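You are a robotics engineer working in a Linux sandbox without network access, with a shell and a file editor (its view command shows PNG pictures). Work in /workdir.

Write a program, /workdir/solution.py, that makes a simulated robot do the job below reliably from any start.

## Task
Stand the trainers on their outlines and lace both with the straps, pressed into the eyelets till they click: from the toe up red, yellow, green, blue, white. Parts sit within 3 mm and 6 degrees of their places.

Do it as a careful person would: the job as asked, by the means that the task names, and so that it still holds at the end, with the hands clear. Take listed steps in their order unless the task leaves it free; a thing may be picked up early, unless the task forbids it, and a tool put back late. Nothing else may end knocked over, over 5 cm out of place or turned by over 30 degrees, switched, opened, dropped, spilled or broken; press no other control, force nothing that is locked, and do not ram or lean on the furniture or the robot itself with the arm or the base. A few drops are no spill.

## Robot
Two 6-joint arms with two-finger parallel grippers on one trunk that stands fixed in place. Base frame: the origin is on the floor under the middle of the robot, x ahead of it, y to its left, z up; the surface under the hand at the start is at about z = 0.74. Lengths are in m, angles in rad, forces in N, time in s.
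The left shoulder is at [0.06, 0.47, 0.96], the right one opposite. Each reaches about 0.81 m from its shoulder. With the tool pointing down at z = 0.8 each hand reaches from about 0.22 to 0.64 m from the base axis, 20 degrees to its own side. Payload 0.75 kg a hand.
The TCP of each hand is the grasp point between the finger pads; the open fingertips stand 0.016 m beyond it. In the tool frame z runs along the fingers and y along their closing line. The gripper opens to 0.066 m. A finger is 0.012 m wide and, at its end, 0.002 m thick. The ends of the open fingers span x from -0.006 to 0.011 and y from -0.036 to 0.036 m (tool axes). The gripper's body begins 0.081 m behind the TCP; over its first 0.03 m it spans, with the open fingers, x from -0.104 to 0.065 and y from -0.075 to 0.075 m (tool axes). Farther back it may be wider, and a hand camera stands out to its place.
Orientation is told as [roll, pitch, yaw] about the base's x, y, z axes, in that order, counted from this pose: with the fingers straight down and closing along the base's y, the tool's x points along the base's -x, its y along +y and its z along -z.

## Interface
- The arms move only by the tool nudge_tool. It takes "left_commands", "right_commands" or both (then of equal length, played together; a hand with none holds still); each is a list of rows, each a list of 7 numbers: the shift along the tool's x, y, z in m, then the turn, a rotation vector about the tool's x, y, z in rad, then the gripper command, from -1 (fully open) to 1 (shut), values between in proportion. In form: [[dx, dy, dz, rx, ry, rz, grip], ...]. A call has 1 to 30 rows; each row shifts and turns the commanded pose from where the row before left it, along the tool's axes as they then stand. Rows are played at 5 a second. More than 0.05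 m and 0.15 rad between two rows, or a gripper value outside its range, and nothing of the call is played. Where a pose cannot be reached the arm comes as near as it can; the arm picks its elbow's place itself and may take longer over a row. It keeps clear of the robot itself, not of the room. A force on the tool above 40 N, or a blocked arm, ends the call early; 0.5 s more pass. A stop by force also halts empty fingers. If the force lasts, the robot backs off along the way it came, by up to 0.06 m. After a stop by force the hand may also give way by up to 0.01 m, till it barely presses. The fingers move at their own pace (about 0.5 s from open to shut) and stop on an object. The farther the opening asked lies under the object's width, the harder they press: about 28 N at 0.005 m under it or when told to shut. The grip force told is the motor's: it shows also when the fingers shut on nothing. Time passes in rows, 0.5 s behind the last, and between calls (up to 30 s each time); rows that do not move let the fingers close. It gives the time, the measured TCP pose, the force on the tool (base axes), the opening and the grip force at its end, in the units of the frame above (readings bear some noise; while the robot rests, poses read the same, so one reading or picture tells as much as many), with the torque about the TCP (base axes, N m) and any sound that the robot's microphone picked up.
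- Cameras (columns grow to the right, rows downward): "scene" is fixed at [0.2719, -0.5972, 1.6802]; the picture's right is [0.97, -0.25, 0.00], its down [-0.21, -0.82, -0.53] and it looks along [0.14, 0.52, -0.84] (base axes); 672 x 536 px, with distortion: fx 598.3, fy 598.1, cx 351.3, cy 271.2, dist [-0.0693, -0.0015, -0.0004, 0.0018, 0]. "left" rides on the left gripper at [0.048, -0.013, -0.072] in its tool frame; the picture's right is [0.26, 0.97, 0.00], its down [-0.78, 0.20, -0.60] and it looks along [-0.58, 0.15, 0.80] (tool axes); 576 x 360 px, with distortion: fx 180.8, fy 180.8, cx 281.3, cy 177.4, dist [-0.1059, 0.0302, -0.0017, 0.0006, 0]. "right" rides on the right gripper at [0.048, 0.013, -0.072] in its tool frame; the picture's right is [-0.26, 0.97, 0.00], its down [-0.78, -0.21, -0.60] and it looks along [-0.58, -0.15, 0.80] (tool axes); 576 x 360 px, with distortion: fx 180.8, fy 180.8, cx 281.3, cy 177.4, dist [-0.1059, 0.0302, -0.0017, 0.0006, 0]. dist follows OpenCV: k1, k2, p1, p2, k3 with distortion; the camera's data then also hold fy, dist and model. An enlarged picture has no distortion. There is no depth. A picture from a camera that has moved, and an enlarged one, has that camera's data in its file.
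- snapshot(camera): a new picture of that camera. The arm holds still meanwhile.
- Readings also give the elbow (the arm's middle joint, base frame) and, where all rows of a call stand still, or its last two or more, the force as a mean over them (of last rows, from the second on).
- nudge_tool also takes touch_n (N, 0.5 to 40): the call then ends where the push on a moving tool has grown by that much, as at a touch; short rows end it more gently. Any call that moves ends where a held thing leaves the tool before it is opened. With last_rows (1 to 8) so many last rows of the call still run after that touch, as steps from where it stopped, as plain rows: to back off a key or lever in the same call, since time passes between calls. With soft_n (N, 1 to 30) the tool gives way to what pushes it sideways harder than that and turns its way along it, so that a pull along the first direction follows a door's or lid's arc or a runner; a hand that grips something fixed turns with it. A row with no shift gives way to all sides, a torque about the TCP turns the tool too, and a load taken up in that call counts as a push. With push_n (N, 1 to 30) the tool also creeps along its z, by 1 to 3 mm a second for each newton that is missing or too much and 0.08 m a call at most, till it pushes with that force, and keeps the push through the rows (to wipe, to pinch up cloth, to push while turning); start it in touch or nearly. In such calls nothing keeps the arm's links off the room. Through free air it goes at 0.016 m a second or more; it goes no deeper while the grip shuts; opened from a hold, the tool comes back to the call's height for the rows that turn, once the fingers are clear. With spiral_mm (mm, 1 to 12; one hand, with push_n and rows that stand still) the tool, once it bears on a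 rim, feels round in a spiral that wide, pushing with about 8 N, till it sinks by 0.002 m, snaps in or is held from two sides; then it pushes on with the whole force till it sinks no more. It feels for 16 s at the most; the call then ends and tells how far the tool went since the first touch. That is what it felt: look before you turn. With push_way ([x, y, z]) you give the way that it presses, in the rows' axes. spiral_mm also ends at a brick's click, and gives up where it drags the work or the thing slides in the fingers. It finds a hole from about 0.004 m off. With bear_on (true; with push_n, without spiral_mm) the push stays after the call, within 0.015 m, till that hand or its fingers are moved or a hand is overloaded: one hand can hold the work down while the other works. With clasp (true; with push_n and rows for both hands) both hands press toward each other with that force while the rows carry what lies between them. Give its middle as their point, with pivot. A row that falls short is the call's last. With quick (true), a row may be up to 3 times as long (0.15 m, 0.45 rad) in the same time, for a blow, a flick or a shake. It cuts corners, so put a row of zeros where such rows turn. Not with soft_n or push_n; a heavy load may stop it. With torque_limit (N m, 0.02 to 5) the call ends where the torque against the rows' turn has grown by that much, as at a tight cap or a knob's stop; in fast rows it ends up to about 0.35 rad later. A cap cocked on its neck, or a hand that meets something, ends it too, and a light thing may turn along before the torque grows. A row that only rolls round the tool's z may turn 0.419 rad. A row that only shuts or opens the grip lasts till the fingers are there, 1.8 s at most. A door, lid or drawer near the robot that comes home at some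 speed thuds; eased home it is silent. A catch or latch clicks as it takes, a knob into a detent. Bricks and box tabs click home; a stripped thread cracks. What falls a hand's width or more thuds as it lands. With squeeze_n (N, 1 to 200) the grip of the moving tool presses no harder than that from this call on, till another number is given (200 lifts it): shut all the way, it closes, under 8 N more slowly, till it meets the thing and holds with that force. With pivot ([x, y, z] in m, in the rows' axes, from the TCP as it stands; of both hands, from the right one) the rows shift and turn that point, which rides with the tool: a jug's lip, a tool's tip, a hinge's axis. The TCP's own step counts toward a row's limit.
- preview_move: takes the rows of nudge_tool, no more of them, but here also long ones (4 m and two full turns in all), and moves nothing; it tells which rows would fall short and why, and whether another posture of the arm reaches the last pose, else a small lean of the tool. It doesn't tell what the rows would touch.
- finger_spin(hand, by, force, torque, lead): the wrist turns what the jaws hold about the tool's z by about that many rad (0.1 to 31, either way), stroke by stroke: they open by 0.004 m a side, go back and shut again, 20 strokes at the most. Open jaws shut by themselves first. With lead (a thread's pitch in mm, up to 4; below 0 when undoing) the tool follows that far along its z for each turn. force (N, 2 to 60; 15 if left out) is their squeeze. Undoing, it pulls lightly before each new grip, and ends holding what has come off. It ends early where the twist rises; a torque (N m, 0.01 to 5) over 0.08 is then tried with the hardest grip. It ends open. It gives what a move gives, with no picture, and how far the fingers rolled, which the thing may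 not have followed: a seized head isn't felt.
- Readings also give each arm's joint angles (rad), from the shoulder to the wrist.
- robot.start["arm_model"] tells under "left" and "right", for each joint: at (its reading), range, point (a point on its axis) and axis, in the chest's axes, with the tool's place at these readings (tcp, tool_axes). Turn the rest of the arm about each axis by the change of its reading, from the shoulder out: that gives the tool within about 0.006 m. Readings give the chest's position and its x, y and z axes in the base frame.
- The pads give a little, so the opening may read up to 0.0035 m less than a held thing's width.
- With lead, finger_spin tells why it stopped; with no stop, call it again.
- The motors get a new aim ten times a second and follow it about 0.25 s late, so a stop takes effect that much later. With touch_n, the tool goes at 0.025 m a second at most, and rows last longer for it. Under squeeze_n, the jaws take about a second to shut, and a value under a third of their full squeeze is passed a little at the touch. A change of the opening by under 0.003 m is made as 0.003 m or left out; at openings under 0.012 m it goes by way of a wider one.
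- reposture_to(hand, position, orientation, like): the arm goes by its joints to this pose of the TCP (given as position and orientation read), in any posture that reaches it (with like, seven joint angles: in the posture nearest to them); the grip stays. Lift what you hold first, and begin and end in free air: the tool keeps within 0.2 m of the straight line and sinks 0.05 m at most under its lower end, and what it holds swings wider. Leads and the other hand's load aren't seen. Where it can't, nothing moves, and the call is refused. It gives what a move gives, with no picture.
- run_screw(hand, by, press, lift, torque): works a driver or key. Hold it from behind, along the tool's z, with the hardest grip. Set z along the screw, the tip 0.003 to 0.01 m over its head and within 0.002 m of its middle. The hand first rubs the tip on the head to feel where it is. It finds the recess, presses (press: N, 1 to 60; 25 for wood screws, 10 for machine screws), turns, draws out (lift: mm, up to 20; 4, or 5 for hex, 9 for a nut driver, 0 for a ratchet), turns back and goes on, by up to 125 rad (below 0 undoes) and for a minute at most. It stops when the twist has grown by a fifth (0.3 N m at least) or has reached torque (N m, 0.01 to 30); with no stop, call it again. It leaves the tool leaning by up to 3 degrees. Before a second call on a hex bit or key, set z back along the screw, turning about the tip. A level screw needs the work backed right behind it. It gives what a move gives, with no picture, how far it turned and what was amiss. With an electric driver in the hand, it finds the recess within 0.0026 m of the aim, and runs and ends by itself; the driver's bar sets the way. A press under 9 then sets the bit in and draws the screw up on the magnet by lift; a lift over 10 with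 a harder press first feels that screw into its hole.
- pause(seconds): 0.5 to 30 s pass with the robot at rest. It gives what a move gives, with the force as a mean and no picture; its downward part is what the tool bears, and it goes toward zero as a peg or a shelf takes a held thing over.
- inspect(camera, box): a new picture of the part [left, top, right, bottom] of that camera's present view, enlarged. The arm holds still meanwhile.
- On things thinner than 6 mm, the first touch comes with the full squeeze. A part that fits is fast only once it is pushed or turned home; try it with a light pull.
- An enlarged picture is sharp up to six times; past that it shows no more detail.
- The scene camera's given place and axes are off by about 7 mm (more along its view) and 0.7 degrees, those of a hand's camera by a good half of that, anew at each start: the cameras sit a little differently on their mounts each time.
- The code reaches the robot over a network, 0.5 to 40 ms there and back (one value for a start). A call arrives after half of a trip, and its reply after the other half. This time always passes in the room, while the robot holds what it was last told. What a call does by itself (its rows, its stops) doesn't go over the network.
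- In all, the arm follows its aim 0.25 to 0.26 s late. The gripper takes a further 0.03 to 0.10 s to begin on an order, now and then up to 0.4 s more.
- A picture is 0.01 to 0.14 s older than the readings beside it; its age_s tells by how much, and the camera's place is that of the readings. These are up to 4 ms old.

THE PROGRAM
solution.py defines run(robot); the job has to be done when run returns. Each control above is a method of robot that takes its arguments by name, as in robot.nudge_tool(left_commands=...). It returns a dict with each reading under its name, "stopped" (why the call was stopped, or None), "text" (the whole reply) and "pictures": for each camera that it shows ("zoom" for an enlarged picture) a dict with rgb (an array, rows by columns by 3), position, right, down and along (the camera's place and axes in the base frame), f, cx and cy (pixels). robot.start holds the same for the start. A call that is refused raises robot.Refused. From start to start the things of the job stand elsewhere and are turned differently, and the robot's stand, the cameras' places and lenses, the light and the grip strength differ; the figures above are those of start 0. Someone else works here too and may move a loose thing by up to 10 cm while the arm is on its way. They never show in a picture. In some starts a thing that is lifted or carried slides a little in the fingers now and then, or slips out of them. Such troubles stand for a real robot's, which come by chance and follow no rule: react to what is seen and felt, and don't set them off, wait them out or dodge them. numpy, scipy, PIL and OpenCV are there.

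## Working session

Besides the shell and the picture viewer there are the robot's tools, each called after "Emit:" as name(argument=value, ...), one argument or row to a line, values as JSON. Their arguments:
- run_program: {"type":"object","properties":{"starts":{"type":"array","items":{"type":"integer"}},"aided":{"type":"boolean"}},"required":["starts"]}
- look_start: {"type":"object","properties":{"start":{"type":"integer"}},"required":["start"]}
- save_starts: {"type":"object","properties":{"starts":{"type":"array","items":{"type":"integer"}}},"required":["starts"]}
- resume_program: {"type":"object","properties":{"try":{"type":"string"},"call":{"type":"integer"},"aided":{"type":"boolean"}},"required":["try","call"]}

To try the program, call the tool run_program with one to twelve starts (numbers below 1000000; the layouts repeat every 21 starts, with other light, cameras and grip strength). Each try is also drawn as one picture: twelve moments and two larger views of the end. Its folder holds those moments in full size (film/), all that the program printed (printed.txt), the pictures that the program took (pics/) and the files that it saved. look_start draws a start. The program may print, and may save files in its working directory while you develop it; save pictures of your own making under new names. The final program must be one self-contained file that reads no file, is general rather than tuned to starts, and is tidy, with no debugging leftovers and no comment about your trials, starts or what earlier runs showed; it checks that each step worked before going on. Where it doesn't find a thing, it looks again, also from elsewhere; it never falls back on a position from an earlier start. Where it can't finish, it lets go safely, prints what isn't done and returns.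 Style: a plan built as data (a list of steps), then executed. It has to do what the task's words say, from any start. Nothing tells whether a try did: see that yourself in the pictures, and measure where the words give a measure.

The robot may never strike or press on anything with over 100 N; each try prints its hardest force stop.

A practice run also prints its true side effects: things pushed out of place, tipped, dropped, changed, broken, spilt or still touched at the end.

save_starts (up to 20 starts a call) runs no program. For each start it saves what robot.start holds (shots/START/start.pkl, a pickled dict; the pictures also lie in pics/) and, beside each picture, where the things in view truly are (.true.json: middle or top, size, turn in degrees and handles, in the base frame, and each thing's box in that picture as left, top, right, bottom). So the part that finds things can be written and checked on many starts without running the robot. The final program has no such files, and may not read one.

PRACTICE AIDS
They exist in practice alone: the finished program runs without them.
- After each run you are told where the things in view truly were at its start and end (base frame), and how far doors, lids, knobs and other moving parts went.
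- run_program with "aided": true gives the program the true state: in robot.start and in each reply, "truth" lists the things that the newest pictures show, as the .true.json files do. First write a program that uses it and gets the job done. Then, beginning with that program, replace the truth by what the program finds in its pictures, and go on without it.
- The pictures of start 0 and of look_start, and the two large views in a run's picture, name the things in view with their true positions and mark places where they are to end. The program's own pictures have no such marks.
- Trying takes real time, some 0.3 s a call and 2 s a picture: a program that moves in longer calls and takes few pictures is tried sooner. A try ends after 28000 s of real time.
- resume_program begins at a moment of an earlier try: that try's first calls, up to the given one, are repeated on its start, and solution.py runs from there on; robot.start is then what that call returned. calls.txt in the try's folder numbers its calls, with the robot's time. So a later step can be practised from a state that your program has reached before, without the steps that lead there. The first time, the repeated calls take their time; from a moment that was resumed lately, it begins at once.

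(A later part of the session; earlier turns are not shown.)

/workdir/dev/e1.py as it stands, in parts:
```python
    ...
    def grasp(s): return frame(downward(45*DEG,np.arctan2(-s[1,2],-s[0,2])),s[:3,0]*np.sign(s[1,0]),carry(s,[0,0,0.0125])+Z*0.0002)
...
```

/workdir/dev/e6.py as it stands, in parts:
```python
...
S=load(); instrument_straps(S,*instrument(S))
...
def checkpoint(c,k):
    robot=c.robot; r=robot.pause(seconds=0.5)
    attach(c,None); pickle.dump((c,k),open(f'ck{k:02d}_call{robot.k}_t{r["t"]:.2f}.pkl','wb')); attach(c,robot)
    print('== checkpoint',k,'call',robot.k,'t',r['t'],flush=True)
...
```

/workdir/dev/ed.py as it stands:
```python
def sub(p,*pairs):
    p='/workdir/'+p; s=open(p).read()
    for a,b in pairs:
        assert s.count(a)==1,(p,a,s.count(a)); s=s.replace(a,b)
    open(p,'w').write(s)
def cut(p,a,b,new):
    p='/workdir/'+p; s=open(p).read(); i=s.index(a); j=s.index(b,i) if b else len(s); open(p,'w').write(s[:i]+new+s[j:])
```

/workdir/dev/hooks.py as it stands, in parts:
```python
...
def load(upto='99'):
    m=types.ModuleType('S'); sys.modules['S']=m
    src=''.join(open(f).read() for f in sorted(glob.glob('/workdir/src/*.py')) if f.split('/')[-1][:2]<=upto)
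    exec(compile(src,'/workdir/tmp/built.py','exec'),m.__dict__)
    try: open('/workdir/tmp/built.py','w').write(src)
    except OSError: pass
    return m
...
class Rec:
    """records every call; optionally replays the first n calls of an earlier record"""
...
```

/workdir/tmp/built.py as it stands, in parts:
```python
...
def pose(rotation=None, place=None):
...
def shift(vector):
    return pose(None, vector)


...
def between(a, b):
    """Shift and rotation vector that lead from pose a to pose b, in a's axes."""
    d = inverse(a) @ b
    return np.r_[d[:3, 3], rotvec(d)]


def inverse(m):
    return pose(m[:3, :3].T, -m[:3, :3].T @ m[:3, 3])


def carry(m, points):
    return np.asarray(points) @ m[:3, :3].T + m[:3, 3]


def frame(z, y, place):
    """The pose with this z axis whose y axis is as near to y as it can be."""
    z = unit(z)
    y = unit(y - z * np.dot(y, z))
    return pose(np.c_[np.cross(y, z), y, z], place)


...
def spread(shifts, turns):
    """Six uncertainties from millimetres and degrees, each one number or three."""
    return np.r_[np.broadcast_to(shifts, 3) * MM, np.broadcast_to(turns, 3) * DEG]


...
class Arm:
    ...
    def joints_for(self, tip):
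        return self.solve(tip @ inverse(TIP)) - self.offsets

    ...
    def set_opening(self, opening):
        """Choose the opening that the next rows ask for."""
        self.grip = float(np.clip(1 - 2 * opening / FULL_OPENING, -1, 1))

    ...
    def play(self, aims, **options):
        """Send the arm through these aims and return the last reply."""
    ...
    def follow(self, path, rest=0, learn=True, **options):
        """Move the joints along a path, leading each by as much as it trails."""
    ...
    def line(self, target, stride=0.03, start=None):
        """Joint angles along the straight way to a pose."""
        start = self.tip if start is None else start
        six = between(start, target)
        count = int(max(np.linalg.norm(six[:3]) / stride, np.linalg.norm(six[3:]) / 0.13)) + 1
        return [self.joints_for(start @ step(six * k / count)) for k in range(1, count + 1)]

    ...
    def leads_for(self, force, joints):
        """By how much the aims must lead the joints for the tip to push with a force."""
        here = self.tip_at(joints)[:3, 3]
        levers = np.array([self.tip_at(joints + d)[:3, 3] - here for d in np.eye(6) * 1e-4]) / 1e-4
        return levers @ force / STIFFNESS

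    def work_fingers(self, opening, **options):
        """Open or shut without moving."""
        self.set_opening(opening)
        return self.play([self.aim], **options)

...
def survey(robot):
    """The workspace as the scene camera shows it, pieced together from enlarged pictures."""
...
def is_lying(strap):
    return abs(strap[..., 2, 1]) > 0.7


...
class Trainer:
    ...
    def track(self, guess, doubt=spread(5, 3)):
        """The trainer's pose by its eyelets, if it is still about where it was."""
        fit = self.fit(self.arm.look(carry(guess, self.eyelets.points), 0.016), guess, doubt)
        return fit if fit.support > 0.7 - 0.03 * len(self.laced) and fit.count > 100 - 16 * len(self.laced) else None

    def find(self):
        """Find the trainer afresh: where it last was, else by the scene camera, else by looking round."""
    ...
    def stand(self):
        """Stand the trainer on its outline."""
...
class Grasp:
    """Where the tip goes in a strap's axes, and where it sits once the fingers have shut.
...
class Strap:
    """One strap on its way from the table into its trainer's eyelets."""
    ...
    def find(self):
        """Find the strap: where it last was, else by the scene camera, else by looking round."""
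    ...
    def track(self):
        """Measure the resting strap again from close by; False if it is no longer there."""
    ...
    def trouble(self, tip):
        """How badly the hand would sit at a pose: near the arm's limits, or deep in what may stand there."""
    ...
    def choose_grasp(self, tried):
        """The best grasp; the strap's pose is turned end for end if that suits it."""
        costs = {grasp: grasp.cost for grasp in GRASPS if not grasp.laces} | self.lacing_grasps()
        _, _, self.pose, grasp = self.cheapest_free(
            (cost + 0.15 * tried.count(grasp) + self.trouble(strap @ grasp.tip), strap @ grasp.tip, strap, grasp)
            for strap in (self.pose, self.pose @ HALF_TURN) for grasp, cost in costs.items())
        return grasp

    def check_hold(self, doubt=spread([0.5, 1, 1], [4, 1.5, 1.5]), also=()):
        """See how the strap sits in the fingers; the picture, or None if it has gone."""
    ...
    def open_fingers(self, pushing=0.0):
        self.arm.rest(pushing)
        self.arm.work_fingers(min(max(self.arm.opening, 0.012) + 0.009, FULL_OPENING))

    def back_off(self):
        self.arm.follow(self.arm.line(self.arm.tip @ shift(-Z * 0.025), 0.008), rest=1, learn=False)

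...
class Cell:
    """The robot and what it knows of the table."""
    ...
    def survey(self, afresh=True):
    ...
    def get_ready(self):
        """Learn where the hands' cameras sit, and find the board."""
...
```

```bash
cd /workdir; cat > dev/e9.py <<'E'
"""stuck straps"""
import os,re
from e6 import *
WHO={12:('left','blue'),5:('left','blue'),14:('left','green'),18:('left','blue'),8:('right','blue'),4:('left','red'),17:('left','green'),13:('right','white')}
def truth(s,name):
    r=s.arm.robot.snapshot(camera=s.arm.name); tr=r['truth']; tr=tr['things'] if isinstance(tr,dict) else tr
    t=min((t for t in tr if s.colour in t['name'] and 'strap' in t['name']),key=lambda t:np.linalg.norm(t['centre']-s.pose[:3,3]),default=None)
    a=s.arm; print('   >',name,t and (t['centre'],t['yaw'],t['tilt']),'tip',a.tip[:3,3].round(4),'w',a.opening,'F',a.force,flush=True)
def pinch(s,grasp):
    arm=s.arm; arm.set_opening(grasp.width+.01)
    for back,go in ((0.045,arm.travel),(0.024,arm.move),(0.013,arm.move),(0.009,arm.move)):
        go(s.pose@grasp.tip@S.shift(-S.Z*back))
        if not s.track(): return False
        if back<0.02 and np.hypot(*S.between(s.pose@grasp.tip,arm.tip)[:2])<1.2e-3: break
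    arm.follow(arm.line(S.shift(-S.Z*1e-3)@s.pose@grasp.tip,0.004),rest=1,learn=False); arm.work_fingers(0); s.held=grasp.held
    return True
def top(s,x,z,width):
    gs=[(p,S.Grasp(S.frame(-S.Z,f*S.Y,[x*e,0,z]),width)) for p,e in ((s.pose,1),) for f in (1,-1)]
    return min(gs,key=lambda g:s.trouble(g[0]@g[1].tip))[1]
def variant(s,v):
    arm=s.arm
    for _ in range(3):
        s.find(); g=s.choose_grasp([])
        rack=np.array([.525,.303 if arm.side>0 else -.363,.754]); half=S.PIN_SPAN[s.colour]/2
        e=min((1,-1),key=lambda e:np.linalg.norm((S.carry(s.pose,[e*half,0,0])-rack)*[.35,1,1]))
        if v in (1,3): g=top(s,0,.007,.0089)
        if v==2: g=top(s,e*half,.001,.0078)
        if pinch(s,g): break
    truth(s,'pinched'); aim=arm.aim; z0=arm.tip[2,3]; q0=arm.joints; leads=arm.leads_for(S.Z,q0); tip0=arm.tip
    def free(): return arm.tip[2,3]-z0>.014 or arm.opening<.002
    if v<3:
        for f in (4,8,12,16,20,20,20,24,24,24,28,28,28):
            r=arm.play([aim+f*leads]*3); truth(s,f'pull{f}')
            if r['stopped'] or free(): break
    else:
        for f,roll in ((8,0),(8,10),(8,-10),(12,15),(12,-15),(12,25),(12,-25),(16,25),(16,-25)):
            q=arm.joints_for(s.pose@S.pose(S.rot(S.X*roll*S.DEG))@S.inverse(s.pose)@tip0)
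            r=arm.play(list(np.linspace(arm.aim,aim+q-q0+f*leads,5)[1:])); truth(s,f'pull{f} roll{roll}')
            if r['stopped'] or free(): break
    s.check_hold(S.spread(3,10))
def run(robot,v=None):
    start=int(re.search(r'start(\d+)',os.getcwd()).group(1))
    c=S.Cell(Rec(robot)); side,colour=WHO[start%21]; t=c.trainers[side]
    c.get_ready(); t.stand(); c.survey(); checkpoint(c,99)
    variant(S.Strap(t,colour),(start//21)%4 if v is None else v); print('\n'*2500)
E
cat > solution.py <<'E'
import sys; sys.path.insert(0,'/workdir/dev'); import e9
def run(robot): e9.run(robot)
E
python3 -c "
import sys; sys.path.insert(0,'dev'); import e9"
```

```text
(no output)
```

Emit:
run_program(
  starts=[12,33,54,75,5,26,47,68],
  aided=true,
)

```text
start 12: the program ran to its end; ended at 83 s after 93 calls; force stops 0; side effects: tr blue left does not stay where it was left; picture: runs/028_start12/film.png
truly, at the start (base frame, m): washed left trainer middle [0.445, -0.228, 0.801], turned 89.0 degrees; washed right trainer middle [0.596, 0.17, 0.801], turned 88.0 degrees; red lace strap middle [0.667, -0.349, 0.744], turned -110.0 degrees; yellow lace strap middle [0.328, -0.353, 0.744], turned 84.0 degrees; green lace strap middle [0.322, -0.022, 0.744], turned 117.0 degrees; blue lace strap middle [0.573, -0.32, 0.757], turned -23.0 degrees; white lace strap middle [0.681, -0.203, 0.744], turned -100.0 degrees; red lace strap middle [0.565, 0.303, 0.757], turned -90.0 degrees; yellow lace strap middle [0.697, 0.283, 0.744], turned 114.0 degrees; green lace strap middle [0.316, 0.133, 0.744], turned 74.0 degrees; blue lace strap middle [0.485, 0.303, 0.757], turned -90.0 degrees; white lace strap middle [0.602, 0.416, 0.744], turned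 37.0 degrees; tongue of the washed left trainer middle [0.447, -0.23, 0.828], turned to -0.0 degrees (shut 0.0, open 50.0); tongue of the washed right trainer middle [0.597, 0.171, 0.828], turned to -0.0 degrees (shut 0.0, open 50.0); pleated air filter middle [0.435, -0.53, 0.75], turned -90.0 degrees; filter grille middle [0.518, -0.53, 0.747], turned -90.0 degrees
truly, at the end (base frame, m): washed left trainer middle [0.561, -0.096, 0.813], turned 90.0 degrees; washed right trainer middle [0.596, 0.17, 0.801], turned 88.0 degrees; red lace strap middle [0.667, -0.349, 0.744], turned -110.0 degrees; yellow lace strap middle [0.328, -0.353, 0.744], turned 84.0 degrees; green lace strap middle [0.322, -0.022, 0.744], turned 117.0 degrees; blue lace strap middle [0.582, -0.318, 0.762], turned -27.0 degrees; white lace strap middle [0.681, -0.203, 0.744], turned -100.0 degrees; red lace strap middle [0.565, 0.303, 0.757], turned -90.0 degrees; yellow lace strap middle [0.697, 0.283, 0.744], turned 114.0 degrees; green lace strap middle [0.316, 0.133, 0.744], turned 74.0 degrees; blue lace strap middle [0.485, 0.303, 0.757], turned -90.0 degrees; white lace strap middle [0.602, 0.416, 0.744], turned 37.0 degrees; cartridge cap middle [0.6, -0.457, 0.753], turned -90.0 degrees; scent cartridge middle [0.685, -0.46, 0.765], turned -90.0 degrees; shoe nozzle middle [0.613, -0.534, 0.774], turned -110.0 degrees; tongue of the washed left trainer middle [0.563, -0.099, 0.84], turned to -0.0 degrees (shut 0.0, open 50.0)
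truly, parts that move: tongue of the washed left trainer turns from 0 (shut) to 50 (open) degrees: -0 at the start, -0 to -0 on the way, -0 at the end; tongue of the washed right trainer turns from 0 (shut) to 50 (open) degrees: -0 at the start, -0 to -0 on the way, -0 at the end

start 33: the program ran to its end; ended at 97 s after 114 calls; force stops 0; side effects: tr blue left is still touched; picture: runs/028_start33/film.png
truly, at the start (base frame, m): washed left trainer middle [0.445, -0.228, 0.801], turned 89.0 degrees; washed right trainer middle [0.596, 0.17, 0.801], turned 88.0 degrees; red lace strap middle [0.667, -0.349, 0.744], turned -110.0 degrees; yellow lace strap middle [0.328, -0.353, 0.744], turned 84.0 degrees; green lace strap middle [0.322, -0.022, 0.744], turned 117.0 degrees; blue lace strap middle [0.573, -0.32, 0.757], turned -23.0 degrees; white lace strap middle [0.681, -0.203, 0.744], turned -100.0 degrees; red lace strap middle [0.565, 0.303, 0.757], turned -90.0 degrees; yellow lace strap middle [0.697, 0.283, 0.744], turned 114.0 degrees; green lace strap middle [0.316, 0.133, 0.744], turned 74.0 degrees; blue lace strap middle [0.485, 0.303, 0.757], turned -90.0 degrees; white lace strap middle [0.602, 0.416, 0.744], turned 37.0 degrees; tongue of the washed left trainer middle [0.447, -0.23, 0.828], turned to -0.0 degrees (shut 0.0, open 50.0); tongue of the washed right trainer middle [0.597, 0.171, 0.828], turned to -0.0 degrees (shut 0.0, open 50.0); pleated air filter middle [0.435, -0.53, 0.75], turned -90.0 degrees; cartridge cap middle [0.6, -0.457, 0.753], turned -90.0 degrees
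truly, at the end (base frame, m): washed left trainer middle [0.562, -0.095, 0.813], turned 90.0 degrees; washed right trainer middle [0.596, 0.17, 0.801], turned 88.0 degrees; red lace strap middle [0.667, -0.349, 0.744], turned -110.0 degrees; yellow lace strap middle [0.328, -0.353, 0.744], turned 84.0 degrees; green lace strap middle [0.322, -0.022, 0.744], turned 117.0 degrees; blue lace strap middle [0.576, -0.319, 0.763], turned -26.0 degrees; white lace strap middle [0.681, -0.203, 0.744], turned -100.0 degrees; red lace strap middle [0.565, 0.303, 0.757], turned -90.0 degrees; yellow lace strap middle [0.697, 0.283, 0.744], turned 114.0 degrees; green lace strap middle [0.316, 0.133, 0.744], turned 74.0 degrees; blue lace strap middle [0.485, 0.303, 0.757], turned -90.0 degrees; white lace strap middle [0.602, 0.416, 0.744], turned 37.0 degrees; cartridge cap middle [0.6, -0.457, 0.753], turned -90.0 degrees; scent cartridge middle [0.685, -0.46, 0.765], turned -90.0 degrees; shoe nozzle middle [0.613, -0.534, 0.774], turned -110.0 degrees; filter grille middle [0.518, -0.53, 0.747], turned -90.0 degrees
truly, parts that move: tongue of the washed left trainer turns from 0 (shut) to 50 (open) degrees: -0 at the start, -0 to -0 on the way, -0 at the end; tongue of the washed right trainer turns from 0 (shut) to 50 (open) degrees: -0 at the start, -0 to -0 on the way, -0 at the end

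start 54: the program ran to its end; ended at 84 s after 91 calls; force stops 0; side effects: none; picture: runs/028_start54/film.png
truly, at the start (base frame, m): washed left trainer middle [0.445, -0.228, 0.801], turned 89.0 degrees; washed right trainer middle [0.596, 0.17, 0.801], turned 88.0 degrees; red lace strap middle [0.667, -0.349, 0.744], turned -110.0 degrees; yellow lace strap middle [0.328, -0.353, 0.744], turned 84.0 degrees; green lace strap middle [0.322, -0.022, 0.744], turned 117.0 degrees; blue lace strap middle [0.573, -0.32, 0.757], turned -23.0 degrees; white lace strap middle [0.681, -0.203, 0.744], turned -100.0 degrees; red lace strap middle [0.565, 0.303, 0.757], turned -90.0 degrees; green lace strap middle [0.316, 0.133, 0.744], turned 74.0 degrees; blue lace strap middle [0.485, 0.303, 0.757], turned -90.0 degrees; white lace strap middle [0.602, 0.416, 0.744], turned 37.0 degrees; tongue of the washed left trainer middle [0.447, -0.23, 0.828], turned to -0.0 degrees (shut 0.0, open 50.0); tongue of the washed right trainer middle [0.597, 0.171, 0.828], turned to -0.0 degrees (shut 0.0, open 50.0); pleated air filter middle [0.435, -0.53, 0.75], turned -90.0 degrees; filter grille middle [0.518, -0.53, 0.747], turned -90.0 degrees; cartridge cap middle [0.6, -0.457, 0.753], turned -90.0 degrees
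truly, at the end (base frame, m): washed left trainer middle [0.56, -0.097, 0.813], turned 90.0 degrees; washed right trainer middle [0.596, 0.17, 0.801], turned 88.0 degrees; red lace strap middle [0.667, -0.349, 0.744], turned -110.0 degrees; yellow lace strap middle [0.328, -0.353, 0.744], turned 84.0 degrees; green lace strap middle [0.322, -0.022, 0.744], turned 117.0 degrees; blue lace strap middle [0.585, -0.318, 0.758], turned -27.0 degrees; white lace strap middle [0.681, -0.203, 0.744], turned -100.0 degrees; red lace strap middle [0.565, 0.303, 0.757], turned -90.0 degrees; green lace strap middle [0.316, 0.133, 0.744], turned 74.0 degrees; blue lace strap middle [0.485, 0.303, 0.757], turned -90.0 degrees; white lace strap middle [0.602, 0.416, 0.744], turned 37.0 degrees; cartridge cap middle [0.6, -0.457, 0.753], turned -90.0 degrees; scent cartridge middle [0.685, -0.46, 0.765], turned -90.0 degrees; shoe nozzle middle [0.613, -0.534, 0.774], turned -110.0 degrees; filter grille middle [0.518, -0.53, 0.747], turned -90.0 degrees; air duct middle [0.695, -0.535, 0.819], turned -90.0 degrees
truly, parts that move: tongue of the washed left trainer turns from 0 (shut) to 50 (open) degrees: -0 at the start, -0 to -0 on the way, -0 at the end; tongue of the washed right trainer turns from 0 (shut) to 50 (open) degrees: -0 at the start, -0 to -0 on the way, -0 at the end

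start 75: the program ran to its end; ended at 90 s after 95 calls; force stops 0; side effects: none; picture: runs/028_start75/film.png
truly, at the start (base frame, m): washed left trainer middle [0.445, -0.228, 0.801], turned 89.0 degrees; washed right trainer middle [0.596, 0.17, 0.801], turned 88.0 degrees; red lace strap middle [0.667, -0.349, 0.744], turned -110.0 degrees; yellow lace strap middle [0.328, -0.353, 0.744], turned 84.0 degrees; green lace strap middle [0.322, -0.022, 0.744], turned 117.0 degrees; blue lace strap middle [0.573, -0.32, 0.757], turned -23.0 degrees; white lace strap middle [0.681, -0.203, 0.744], turned -100.0 degrees; red lace strap middle [0.565, 0.303, 0.757], turned -90.0 degrees; yellow lace strap middle [0.697, 0.283, 0.744], turned 114.0 degrees; green lace strap middle [0.316, 0.133, 0.744], turned 74.0 degrees; blue lace strap middle [0.485, 0.303, 0.757], turned -90.0 degrees; white lace strap middle [0.602, 0.416, 0.744], turned 37.0 degrees; tongue of the washed left trainer middle [0.447, -0.23, 0.828], turned to -0.0 degrees (shut 0.0, open 50.0); tongue of the washed right trainer middle [0.597, 0.171, 0.828], turned to -0.0 degrees (shut 0.0, open 50.0); pleated air filter middle [0.435, -0.53, 0.75], turned -90.0 degrees; filter grille middle [0.518, -0.53, 0.747], turned -90.0 degrees
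truly, at the end (base frame, m): washed left trainer middle [0.561, -0.098, 0.813], turned 90.0 degrees; washed right trainer middle [0.596, 0.17, 0.801], turned 88.0 degrees; red lace strap middle [0.667, -0.349, 0.744], turned -110.0 degrees; yellow lace strap middle [0.328, -0.353, 0.744], turned 84.0 degrees; green lace strap middle [0.322, -0.022, 0.744], turned 117.0 degrees; blue lace strap middle [0.585, -0.318, 0.759], turned -27.0 degrees; white lace strap middle [0.681, -0.203, 0.744], turned -100.0 degrees; red lace strap middle [0.565, 0.303, 0.757], turned -90.0 degrees; yellow lace strap middle [0.697, 0.283, 0.744], turned 114.0 degrees; green lace strap middle [0.316, 0.133, 0.744], turned 74.0 degrees; blue lace strap middle [0.485, 0.303, 0.757], turned -90.0 degrees; white lace strap middle [0.602, 0.416, 0.744], turned 37.0 degrees; cartridge cap middle [0.6, -0.457, 0.753], turned -90.0 degrees; scent cartridge middle [0.685, -0.46, 0.765], turned -90.0 degrees; tongue of the washed left trainer middle [0.563, -0.1, 0.84], turned to -0.0 degrees (shut 0.0, open 50.0); shoe nozzle middle [0.613, -0.534, 0.774], turned -110.0 degrees
truly, parts that move: tongue of the washed left trainer turns from 0 (shut) to 50 (open) degrees: -0 at the start, -0 to -0 on the way, -0 at the end; tongue of the washed right trainer turns from 0 (shut) to 50 (open) degrees: -0 at the start, -0 to -0 on the way, -0 at the end

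start 5: the program ran to its end; ended at 84 s after 97 calls; force stops 0; side effects: none; picture: runs/028_start5/film.png
truly, at the start (base frame, m): washed left trainer middle [0.592, -0.227, 0.801], turned 90.0 degrees; washed right trainer middle [0.588, 0.183, 0.801], turned 90.0 degrees; red lace strap middle [0.68, -0.34, 0.744], turned -115.0 degrees; yellow lace strap middle [0.605, -0.363, 0.757], turned -90.0 degrees; green lace strap middle [0.385, -0.236, 0.744], turned -45.0 degrees; blue lace strap middle [0.512, -0.359, 0.758], turned -96.0 degrees; white lace strap middle [0.485, -0.363, 0.757], turned -90.0 degrees; yellow lace strap middle [0.388, 0.356, 0.744], turned -154.0 degrees; green lace strap middle [0.623, 0.379, 0.744], turned -180.0 degrees; blue lace strap middle [0.352, 0.25, 0.744], turned 124.0 degrees; white lace strap middle [0.525, 0.303, 0.757], turned -90.0 degrees; tongue of the washed left trainer middle [0.593, -0.229, 0.828], turned to -0.0 degrees (shut 0.0, open 50.0); cartridge cap middle [0.6, -0.457, 0.753], turned -90.0 degrees; pleated air filter middle [0.435, -0.53, 0.75], turned -90.0 degrees; filter grille middle [0.518, -0.53, 0.747], turned -90.0 degrees; shoe nozzle middle [0.613, -0.534, 0.774], turned -110.0 degrees
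truly, at the end (base frame, m): washed left trainer middle [0.559, -0.097, 0.813], turned 90.0 degrees; washed right trainer middle [0.588, 0.183, 0.801], turned 90.0 degrees; red lace strap middle [0.68, -0.34, 0.744], turned -115.0 degrees; yellow lace strap middle [0.605, -0.363, 0.757], turned -90.0 degrees; green lace strap middle [0.385, -0.236, 0.744], turned -45.0 degrees; blue lace strap middle [0.513, -0.359, 0.758], turned -96.0 degrees; white lace strap middle [0.485, -0.363, 0.757], turned -90.0 degrees; yellow lace strap middle [0.388, 0.356, 0.744], turned -154.0 degrees; green lace strap middle [0.623, 0.379, 0.744], turned -180.0 degrees; blue lace strap middle [0.352, 0.25, 0.744], turned 124.0 degrees; white lace strap middle [0.525, 0.303, 0.757], turned -90.0 degrees; cartridge cap middle [0.6, -0.457, 0.753], turned -90.0 degrees; filter grille middle [0.518, -0.53, 0.747], turned -90.0 degrees; scent cartridge middle [0.685, -0.46, 0.765], turned -90.0 degrees; shoe nozzle middle [0.613, -0.534, 0.774], turned -110.0 degrees; pleated air filter middle [0.435, -0.53, 0.75], turned -90.0 degrees
truly, parts that move: tongue of the washed left trainer turns from 0 (shut) to 50 (open) degrees: -0 at the start, -0 to -0 on the way, -0 at the end; tongue of the washed right trainer turns from 0 (shut) to 50 (open) degrees: -0 at the start, -0 to -0 on the way, -0 at the end

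start 26: the program ran to its end; ended at 89 s after 103 calls; force stops 0; side effects: none; picture: runs/028_start26/film.png
truly, at the start (base frame, m): washed left trainer middle [0.592, -0.227, 0.801], turned 90.0 degrees; washed right trainer middle [0.588, 0.183, 0.801], turned 90.0 degrees; red lace strap middle [0.68, -0.34, 0.744], turned -115.0 degrees; yellow lace strap middle [0.605, -0.363, 0.757], turned -90.0 degrees; green lace strap middle [0.385, -0.236, 0.744], turned -45.0 degrees; blue lace strap middle [0.512, -0.359, 0.758], turned -96.0 degrees; white lace strap middle [0.485, -0.363, 0.757], turned -90.0 degrees; red lace strap middle [0.666, 0.317, 0.744], turned -172.0 degrees; yellow lace strap middle [0.388, 0.356, 0.744], turned -154.0 degrees; green lace strap middle [0.623, 0.379, 0.744], turned -180.0 degrees; blue lace strap middle [0.352, 0.25, 0.744], turned 124.0 degrees; white lace strap middle [0.525, 0.303, 0.757], turned -90.0 degrees; tongue of the washed left trainer middle [0.593, -0.229, 0.828], turned to -0.0 degrees (shut 0.0, open 50.0); pleated air filter middle [0.435, -0.53, 0.75], turned -90.0 degrees; cartridge cap middle [0.6, -0.457, 0.753], turned -90.0 degrees; filter grille middle [0.518, -0.53, 0.747], turned -90.0 degrees
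truly, at the end (base frame, m): washed left trainer middle [0.56, -0.098, 0.813], turned 90.0 degrees; washed right trainer middle [0.588, 0.183, 0.801], turned 90.0 degrees; red lace strap middle [0.68, -0.34, 0.744], turned -115.0 degrees; yellow lace strap middle [0.605, -0.363, 0.757], turned -90.0 degrees; green lace strap middle [0.385, -0.236, 0.744], turned -45.0 degrees; blue lace strap middle [0.513, -0.359, 0.758], turned -97.0 degrees; white lace strap middle [0.485, -0.363, 0.757], turned -90.0 degrees; red lace strap middle [0.666, 0.317, 0.744], turned -172.0 degrees; yellow lace strap middle [0.388, 0.356, 0.744], turned -154.0 degrees; green lace strap middle [0.623, 0.379, 0.744], turned -180.0 degrees; blue lace strap middle [0.352, 0.25, 0.744], turned 124.0 degrees; white lace strap middle [0.525, 0.303, 0.757], turned -90.0 degrees; cartridge cap middle [0.6, -0.457, 0.753], turned -90.0 degrees; filter grille middle [0.518, -0.53, 0.747], turned -90.0 degrees; scent cartridge middle [0.685, -0.46, 0.765], turned -90.0 degrees; pleated air filter middle [0.435, -0.53, 0.75], turned -90.0 degrees
truly, parts that move: tongue of the washed left trainer turns from 0 (shut) to 50 (open) degrees: -0 at the start, -0 to -0 on the way, -0 at the end; tongue of the washed right trainer turns from 0 (shut) to 50 (open) degrees: -0 at the start, -0 to -0 on the way, -0 at the end

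start 47: the program ran to its end; ended at 82 s after 95 calls; force stops 0; side effects: none; picture: runs/028_start47/film.png
truly, at the start (base frame, m): washed left trainer middle [0.592, -0.226, 0.801], turned 90.0 degrees; washed right trainer middle [0.588, 0.183, 0.801], turned 90.0 degrees; red lace strap middle [0.68, -0.34, 0.744], turned -115.0 degrees; yellow lace strap middle [0.605, -0.363, 0.757], turned -90.0 degrees; green lace strap middle [0.385, -0.236, 0.744], turned -45.0 degrees; blue lace strap middle [0.512, -0.359, 0.758], turned -96.0 degrees; white lace strap middle [0.485, -0.363, 0.757], turned -90.0 degrees; red lace strap middle [0.666, 0.317, 0.744], turned -172.0 degrees; yellow lace strap middle [0.388, 0.356, 0.744], turned -154.0 degrees; green lace strap middle [0.622, 0.379, 0.744], turned -180.0 degrees; blue lace strap middle [0.352, 0.25, 0.744], turned 124.0 degrees; white lace strap middle [0.525, 0.303, 0.757], turned -90.0 degrees; tongue of the washed left trainer middle [0.593, -0.228, 0.828], turned to -0.0 degrees (shut 0.0, open 50.0); tongue of the washed right trainer middle [0.59, 0.184, 0.828], turned to -0.0 degrees (shut 0.0, open 50.0)
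truly, at the end (base frame, m): washed left trainer middle [0.56, -0.096, 0.813], turned 90.0 degrees; washed right trainer middle [0.588, 0.183, 0.801], turned 90.0 degrees; red lace strap middle [0.68, -0.34, 0.744], turned -115.0 degrees; yellow lace strap middle [0.605, -0.363, 0.757], turned -90.0 degrees; green lace strap middle [0.385, -0.236, 0.744], turned -45.0 degrees; blue lace strap middle [0.512, -0.359, 0.758], turned -96.0 degrees; white lace strap middle [0.485, -0.363, 0.757], turned -90.0 degrees; red lace strap middle [0.666, 0.317, 0.744], turned -172.0 degrees; yellow lace strap middle [0.388, 0.356, 0.744], turned -154.0 degrees; green lace strap middle [0.622, 0.379, 0.744], turned -180.0 degrees; blue lace strap middle [0.352, 0.25, 0.744], turned 124.0 degrees; white lace strap middle [0.525, 0.303, 0.757], turned -90.0 degrees; cartridge cap middle [0.6, -0.457, 0.753], turned -90.0 degrees; filter grille middle [0.518, -0.53, 0.747], turned -90.0 degrees; scent cartridge middle [0.685, -0.46, 0.765], turned -90.0 degrees; pleated air filter middle [0.435, -0.53, 0.75], turned -90.0 degrees
truly, parts that move: tongue of the washed left trainer turns from 0 (shut) to 50 (open) degrees: -0 at the start, -0 to -0 on the way, -0 at the end; tongue of the washed right trainer turns from 0 (shut) to 50 (open) degrees: -0 at the start, -0 to -0 on the way, -0 at the end

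start 68: the program ran to its end; ended at 85 s after 98 calls; force stops 1, the hardest at 40 N; side effects: tr blue left is still touched; picture: runs/028_start68/film.png
truly, at the start (base frame, m): washed left trainer middle [0.592, -0.227, 0.801], turned 90.0 degrees; washed right trainer middle [0.588, 0.183, 0.801], turned 90.0 degrees; red lace strap middle [0.68, -0.34, 0.744], turned -115.0 degrees; yellow lace strap middle [0.605, -0.363, 0.757], turned -90.0 degrees; green lace strap middle [0.385, -0.236, 0.744], turned -45.0 degrees; blue lace strap middle [0.512, -0.359, 0.758], turned -96.0 degrees; white lace strap middle [0.485, -0.363, 0.757], turned -90.0 degrees; red lace strap middle [0.666, 0.317, 0.744], turned -172.0 degrees; yellow lace strap middle [0.388, 0.356, 0.744], turned -154.0 degrees; green lace strap middle [0.623, 0.379, 0.744], turned -180.0 degrees; blue lace strap middle [0.352, 0.25, 0.744], turned 124.0 degrees; white lace strap middle [0.525, 0.303, 0.757], turned -90.0 degrees; tongue of the washed left trainer middle [0.593, -0.229, 0.828], turned to -0.0 degrees (shut 0.0, open 50.0); tongue of the washed right trainer middle [0.59, 0.184, 0.828], turned to -0.0 degrees (shut 0.0, open 50.0); cartridge cap middle [0.6, -0.457, 0.753], turned -90.0 degrees; pleated air filter middle [0.435, -0.53, 0.75], turned -90.0 degrees
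truly, at the end (base frame, m): washed left trainer middle [0.56, -0.096, 0.813], turned 90.0 degrees; washed right trainer middle [0.588, 0.183, 0.801], turned 90.0 degrees; red lace strap middle [0.68, -0.34, 0.744], turned -115.0 degrees; yellow lace strap middle [0.605, -0.363, 0.757], turned -90.0 degrees; green lace strap middle [0.385, -0.236, 0.744], turned -45.0 degrees; blue lace strap middle [0.513, -0.359, 0.758], turned -97.0 degrees; white lace strap middle [0.485, -0.363, 0.757], turned -90.0 degrees; red lace strap middle [0.666, 0.317, 0.744], turned -172.0 degrees; yellow lace strap middle [0.388, 0.356, 0.744], turned -154.0 degrees; green lace strap middle [0.623, 0.379, 0.744], turned -180.0 degrees; blue lace strap middle [0.352, 0.25, 0.744], turned 124.0 degrees; white lace strap middle [0.525, 0.303, 0.757], turned -90.0 degrees; cartridge cap middle [0.6, -0.457, 0.753], turned -90.0 degrees; filter grille middle [0.518, -0.53, 0.747], turned -90.0 degrees; pleated air filter middle [0.435, -0.53, 0.75], turned -90.0 degrees; scent cartridge middle [0.685, -0.46, 0.765], turned -90.0 degrees
truly, parts that move: tongue of the washed left trainer turns from 0 (shut) to 50 (open) degrees: -0 at the start, -0 to -0 on the way, -0 at the end; tongue of the washed right trainer turns from 0 (shut) to 50 (open) degrees: -0 at the start, -0 to -0 on the way, -0 at the end
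```

```bash
cd /workdir; for s in 12 33 54 75 5 26 47 68; do echo "## $s v$(( (s/21)%4 ))"; grep -E '^   >|note|check_hold' runs/028_start$s/printed.txt | sed 's/  */ /g; s/\[ /[/g; s/ \]/]/g' | cut -c1-130; done
```

```text
## 12 v0
 > pinched ([0.575, -0.318, 0.757], -28.0, 0) tip [0.5772 -0.3258 0.7642] w 0.0152 F [-8.8 -2.4 6.2]
 > pull4 ([0.575, -0.318, 0.758], -28.0, 1) tip [0.5774 -0.3255 0.7649] w 0.0152 F [-12.7 -2.2 2.9]
 > pull8 ([0.576, -0.318, 0.758], -28.0, 2) tip [0.5784 -0.3241 0.7668] w 0.0155 F [-12.1 -1.5 -1.]
 > pull12 ([0.576, -0.318, 0.759], -28.0, 4) tip [0.5798 -0.3224 0.7686] w 0.0155 F [-10.3 -1.3 -3.6]
 > pull16 ([0.576, -0.318, 0.76], -28.0, 6) tip [0.5813 -0.3211 0.7705] w 0.0155 F [-4.5 -2.1 -8.3]
83s note right stopped in row 3 (right hand): the held thing left the tool; the commanded pose is now the F [1.1 -0.4 2.]
 > pull20 ([0.582, -0.318, 0.762], -27.0, 8) tip [0.5867 -0.3155 0.78] w 0.0 F [1.1 -0.4 2.]
83s check_hold False w0.0 nofit [0. 0. 0.] [0. 0. 0.]
## 33 v1
 > pinched ([0.574, -0.319, 0.757], -24.0, 0) tip [0.5729 -0.3254 0.7608] w 0.0078 F [4.5 0.3 7.]
 > pull4 ([0.574, -0.319, 0.757], -24.0, 0) tip [0.5727 -0.3251 0.7607] w 0.0078 F [2.5 -0.7 5.1]
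 > pull8 ([0.574, -0.319, 0.757], -24.0, 0) tip [0.5727 -0.3251 0.7609] w 0.0078 F [-4.3 -1.2 -0.2]
 > pull12 ([0.574, -0.319, 0.757], -25.0, 0) tip [0.5727 -0.3249 0.761] w 0.0078 F [-4.7 -1.4 -4.2]
 > pull16 ([0.574, -0.319, 0.757], -25.0, 0) tip [0.5729 -0.3249 0.7611] w 0.0078 F [-4.5 -1.7 -7.4]
 > pull20 ([0.574, -0.319, 0.758], -25.0, 1) tip [0.5735 -0.325 0.7619] w 0.0078 F [2.8 0.8 -9.5]
 > pull20 ([0.574, -0.319, 0.758], -25.0, 2) tip [0.5739 -0.325 0.7623] w 0.0078 F [2.9 0.7 -10.7]
 > pull20 ([0.574, -0.319, 0.759], -25.0, 3) tip [0.5739 -0.3249 0.7627] w 0.0078 F [3.3 0.3 -10.1]
 > pull24 ([0.575, -0.319, 0.759], -25.0, 4) tip [0.5744 -0.3249 0.7632] w 0.0081 F [-11.7 -4. -12.8]
 > pull24 ([0.575, -0.319, 0.76], -25.0, 5) tip [0.5748 -0.3247 0.7641] w 0.0081 F [-4.6 -1.8 -13.2]
 > pull24 ([0.575, -0.319, 0.76], -25.0, 6) tip [0.5752 -0.3247 0.7646] w 0.0081 F [-2.9 -1. -12.9]
 > pull28 ([0.576, -0.319, 0.762], -25.0, 9) tip [0.5762 -0.325 0.7661] w 0.0081 F [-16.4 -5.6 -14.]
 > pull28 ([0.576, -0.319, 0.763], -26.0, 11) tip [0.5772 -0.3251 0.7672] w 0.0081 F [-14. -4.4 -13.6]
 > pull28 ([0.576, -0.319, 0.763], -26.0, 12) tip [0.5778 -0.3251 0.7679] w 0.0081 F [-11.3 -3.1 -13.4]
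97s check_hold True w8.1 sup 0.79/93 [0.9 -8.3 6.6] [-33.1 -40.3 -85.7]
## 54 v2
 > pinched ([0.573, -0.32, 0.757], -23.0, 0) tip [0.5982 -0.3371 0.7543] w 0.0065 F [-4.3 -0.2 5.6]
 > pull4 ([0.573, -0.32, 0.757], -23.0, 0) tip [0.5983 -0.3371 0.7543] w 0.0065 F [7.3 2.1 4.2]
 > pull8 ([0.573, -0.32, 0.757], -24.0, 0) tip [0.5982 -0.337 0.7544] w 0.0065 F [6.2 2. -1.7]
 > pull12 ([0.573, -0.32, 0.757], -24.0, 0) tip [0.5982 -0.337 0.7545] w 0.0065 F [13.1 4.1 -4.1]
 > pull16 ([0.574, -0.32, 0.757], -24.0, 0) tip [0.598 -0.3369 0.7548] w 0.0065 F [-15.6 -3. -11.7]
84s note right stopped in row 3 (right hand): the held thing left the tool; the commanded pose is now the F [-6.1 -1.8 -1.1]
 > pull20 ([0.585, -0.318, 0.758], -27.0, 0) tip [0.6048 -0.3379 0.7623] w 0.0 F [-6.1 -1.8 -1.1]
84s check_hold False w0.0 nofit [0. -21. 30.8] [-36. -36. -84.7]
## 75 v3
 > pinched ([0.574, -0.319, 0.757], -24.0, 0) tip [0.5749 -0.3255 0.7603] w 0.0081 F [8.1 2.4 7.7]
 > pull8 roll0 ([0.574, -0.319, 0.757], -24.0, 0) tip [0.5748 -0.3253 0.7605] w 0.0081 F [-6.4 -2.2 -1.8]
 > pull8 roll10 ([0.574, -0.318, 0.759], -26.0, 4) tip [0.5758 -0.3249 0.7624] w 0.0084 F [-27.7 -10.4 -2.4]
 > pull8 roll-10 ([0.574, -0.319, 0.758], -25.0, 1) tip [0.5769 -0.3254 0.7604] w 0.009 F [17.5 4. 0.]
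 > pull12 roll15 ([0.575, -0.318, 0.76], -28.0, 6) tip [0.5777 -0.3249 0.7645] w 0.009 F [-31.4 -12.6 -4.3]
 > pull12 roll-15 ([0.574, -0.319, 0.759], -26.0, 3) tip [0.5826 -0.3271 0.7635] w 0.0098 F [24.6 4.3 -6.6]
90s note right stopped in row 7 (right hand): the held thing left the tool; the commanded pose is now the F [19.2 7.5 0.8]
 > pull12 roll25 ([0.585, -0.318, 0.759], -28.0, 3) tip [0.587 -0.3166 0.767] w 0.0 F [19.2 7.5 0.8]
90s check_hold False w0.0 nofit [0. -5.7 6.3] [-36. -36. -84.7]
## 5 v0
 > pinched ([0.512, -0.359, 0.758], -96.0, 0) tip [0.5124 -0.3643 0.7676] w 0.015 F [-5. 2. 3.2]
 > pull4 ([0.512, -0.359, 0.758], -96.0, 3) tip [0.5142 -0.3644 0.768] w 0.015 F [-7.1 -1.2 3.]
 > pull8 ([0.512, -0.359, 0.758], -96.0, 3) tip [0.515 -0.3644 0.7688] w 0.015 F [-6.1 -0.9 -5.]
 > pull12 ([0.512, -0.359, 0.758], -96.0, 3) tip [0.516 -0.3648 0.7701] w 0.015 F [-10. -2.1 -6.7]
 > pull16 ([0.513, -0.359, 0.758], -96.0, 5) tip [0.5182 -0.3648 0.7711] w 0.015 F [-7.2 3.7 -15.1]
 > pull20 ([0.513, -0.359, 0.758], -96.0, 6) tip [0.52 -0.3652 0.7735] w 0.0147 F [-10. -0.8 -11.6]
84s note right stopped in row 1 (right hand): the held thing left the tool; the commanded pose is now the F [2.4 0.2 0.4]
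 > pull20 ([0.513, -0.359, 0.758], -96.0, 6) tip [0.5299 -0.3649 0.7859] w 0.0 F [2.4 0.2 0.4]
84s check_hold False w0.0 nofit [0. 0. 0.] [0. 0. 0.]
## 26 v1
 > pinched ([0.512, -0.359, 0.758], -96.0, 1) tip [0.5085 -0.3632 0.7609] w 0.0078 F [5.5 2.9 6.]
 > pull4 ([0.512, -0.359, 0.758], -96.0, 1) tip [0.5082 -0.3631 0.7613] w 0.0078 F [-5.8 -4.3 -0.7]
 > pull8 ([0.512, -0.359, 0.758], -96.0, 1) tip [0.5084 -0.3631 0.7613] w 0.0078 F [4.2 0.5 -3.]
 > pull12 ([0.512, -0.359, 0.758], -96.0, 0) tip [0.5086 -0.3631 0.7615] w 0.0078 F [-4.3 -3.1 -6.5]
 > pull16 ([0.512, -0.359, 0.758], -96.0, 0) tip [0.5088 -0.363 0.7619] w 0.0078 F [-2.4 -2.5 -6.7]
 > pull20 ([0.512, -0.359, 0.758], -96.0, 0) tip [0.5087 -0.3628 0.7626] w 0.0078 F [3.6 2.6 -8.6]
 > pull20 ([0.512, -0.359, 0.758], -96.0, 0) tip [0.5088 -0.3626 0.7629] w 0.0078 F [1.4 0.3 -10.4]
 > pull20 ([0.512, -0.359, 0.758], -96.0, 1) tip [0.509 -0.3625 0.7631] w 0.0078 F [0.6 -0.1 -9.4]
 > pull24 ([0.512, -0.359, 0.758], -96.0, 1) tip [0.5091 -0.3623 0.7644] w 0.0078 F [-1.3 1.1 -12.1]
 > pull24 ([0.513, -0.359, 0.758], -96.0, 2) tip [0.5098 -0.362 0.765] w 0.0081 F [2.3 3.5 -10.4]
 > pull24 ([0.513, -0.359, 0.758], -97.0, 3) tip [0.51 -0.3618 0.7654] w 0.0081 F [0.9 0.1 -11.3]
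 > pull28 ([0.513, -0.359, 0.758], -97.0, 4) tip [0.5104 -0.3616 0.7662] w 0.0081 F [-1.1 -1.1 -13.2]
89s note right stopped in row 3 (right hand): the held thing left the tool; the commanded pose is now the F [-5.8 -1.8 -0.7]
 > pull28 ([0.513, -0.359, 0.758], -97.0, 5) tip [0.5167 -0.3587 0.7761] w 0.0 F [-5.8 -1.8 -0.7]
89s check_hold False w0.0 nofit [0. -6.3 7.3] [-39. -39. -83.7]
## 47 v2
 > pinched ([0.512, -0.359, 0.758], -96.0, 0) tip [0.5121 -0.3298 0.7555] w 0.0066 F [-4.9 3. 6.9]
 > pull4 ([0.512, -0.359, 0.758], -96.0, 0) tip [0.5123 -0.3297 0.7554] w 0.0066 F [-11.2 -1.8 2.7]
82s note right stopped in row 3 (right hand): the held thing left the tool; the commanded pose is now the F [8.5 3. -0.8]
 > pull8 ([0.512, -0.359, 0.758], -96.0, 0) tip [0.5162 -0.3261 0.7558] w 0.0 F [8.5 3. -0.8]
82s check_hold False w0.0 nofit [0. 16.5 -10.5] [-39. -39. -83.7]
## 68 v3
 > pinched ([0.512, -0.359, 0.758], -96.0, 1) tip [0.5094 -0.3612 0.7606] w 0.0078 F [-2.2 -2.1 6.4]
 > pull8 roll0 ([0.512, -0.359, 0.758], -96.0, 0) tip [0.5094 -0.3611 0.761] w 0.0078 F [-0.8 -1.6 0.9]
 > pull8 roll10 ([0.513, -0.359, 0.758], -96.0, 5) tip [0.5096 -0.3612 0.7613] w 0.0081 F [-20.3 -4.6 -4.9]
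 > pull8 roll-10 ([0.512, -0.359, 0.758], -96.0, 0) tip [0.5103 -0.3603 0.7607] w 0.0092 F [10.7 2.5 3.4]
 > pull12 roll15 ([0.513, -0.359, 0.758], -97.0, 5) tip [0.5093 -0.3593 0.7613] w 0.0089 F [-26.7 -5.8 -6.6]
 > pull12 roll-15 ([0.512, -0.359, 0.758], -97.0, 2) tip [0.5115 -0.3584 0.7612] w 0.0103 F [11.2 6.6 -2.1]
85s note right stopped in row 6 (right hand): the force on the tool passed its limit at 40 N (the reading F [11.9 2.3 4.1]
 > pull12 roll25 ([0.513, -0.359, 0.758], -97.0, 2) tip [0.511 -0.3566 0.7604] w 0.0078 F [11.9 2.3 4.1]
85s check_hold True w7.8 sup 0.84/107 [0.1 -0.4 4.7] [-39.7 -37.9 -84.]
```

```bash
cd /workdir; python3 - <<'E'
import sys; sys.path.insert(0,'dev')
from ed import *
cut('dev/e9.py','def variant','def run(','''def hook(s,t,depth):
    t*=S.DEG; out=[]
    for side in (1,-1):
        for f in (1,-1):
            z=np.array([0,-side*np.sin(t),-np.cos(t)])
            g=S.Grasp(S.frame(z,f*np.cross(S.X,z),S.BLOCK+depth*z),.0041*np.cos(t)+.006*np.sin(t)+.0048-.004); g.side=side
            out.append((s.trouble(s.pose@g.tip),g))
    out.sort(key=lambda o:o[0]); print('   > hooks',[(round(a,2),g.side) for a,g in out]); return out[0][1]
def attempt(s,tilt,elev,depth):
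    arm=s.arm
    for _ in range(3):
        s.find()
        if S.is_lying(s.pose): return True
        g=hook(s,tilt,depth)
        if pinch(s,g): break
    way=s.pose[:3,:3]@[0,-g.side*np.cos(elev*S.DEG),np.sin(elev*S.DEG)]
    truth(s,f'pinched tilt{tilt} elev{elev} way{way.round(1)}'); aim=arm.aim; p0=arm.tip[:3,3]; leads=arm.leads_for(way,arm.joints)
    for f in (10,20,26,32,38,44,50):
        r=arm.play(list(np.linspace(arm.aim,aim+f*leads,3)[1:])+[aim+f*leads]*3); truth(s,f'pull{f}')
        if r['stopped'] or np.linalg.norm(arm.tip[:3,3]-p0)>.02 or arm.opening<.002: break
    free=arm.tip[2,3]-p0[2]>.015 and arm.opening>.004
    if free: return True
    s.open_fingers(); s.back_off()
def variant(s,v):
    for a in [[(40,65,.005),(0,15,.006)],[(0,15,.006),(40,65,.005)],[(30,45,.006)]*2,[(45,80,.005)]*2][v]:
        if attempt(s,*a): break
    truth(s,'end')
''')
E
python3 -c "
import sys; sys.path.insert(0,'dev'); import e9; import pickle
st=pickle.load(open('shots/0/start.pkl','rb')); print(st['arm_model']['right']['range'])"
```

```text
[[-3.05433, 3.05433], [-1.81514, 1.22173], [0.0, 0.0], [0.03491, 3.10669], [-3.05433, 3.05433], [-1.8326, 2.19911], [-3.05433, 3.05433]]
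```

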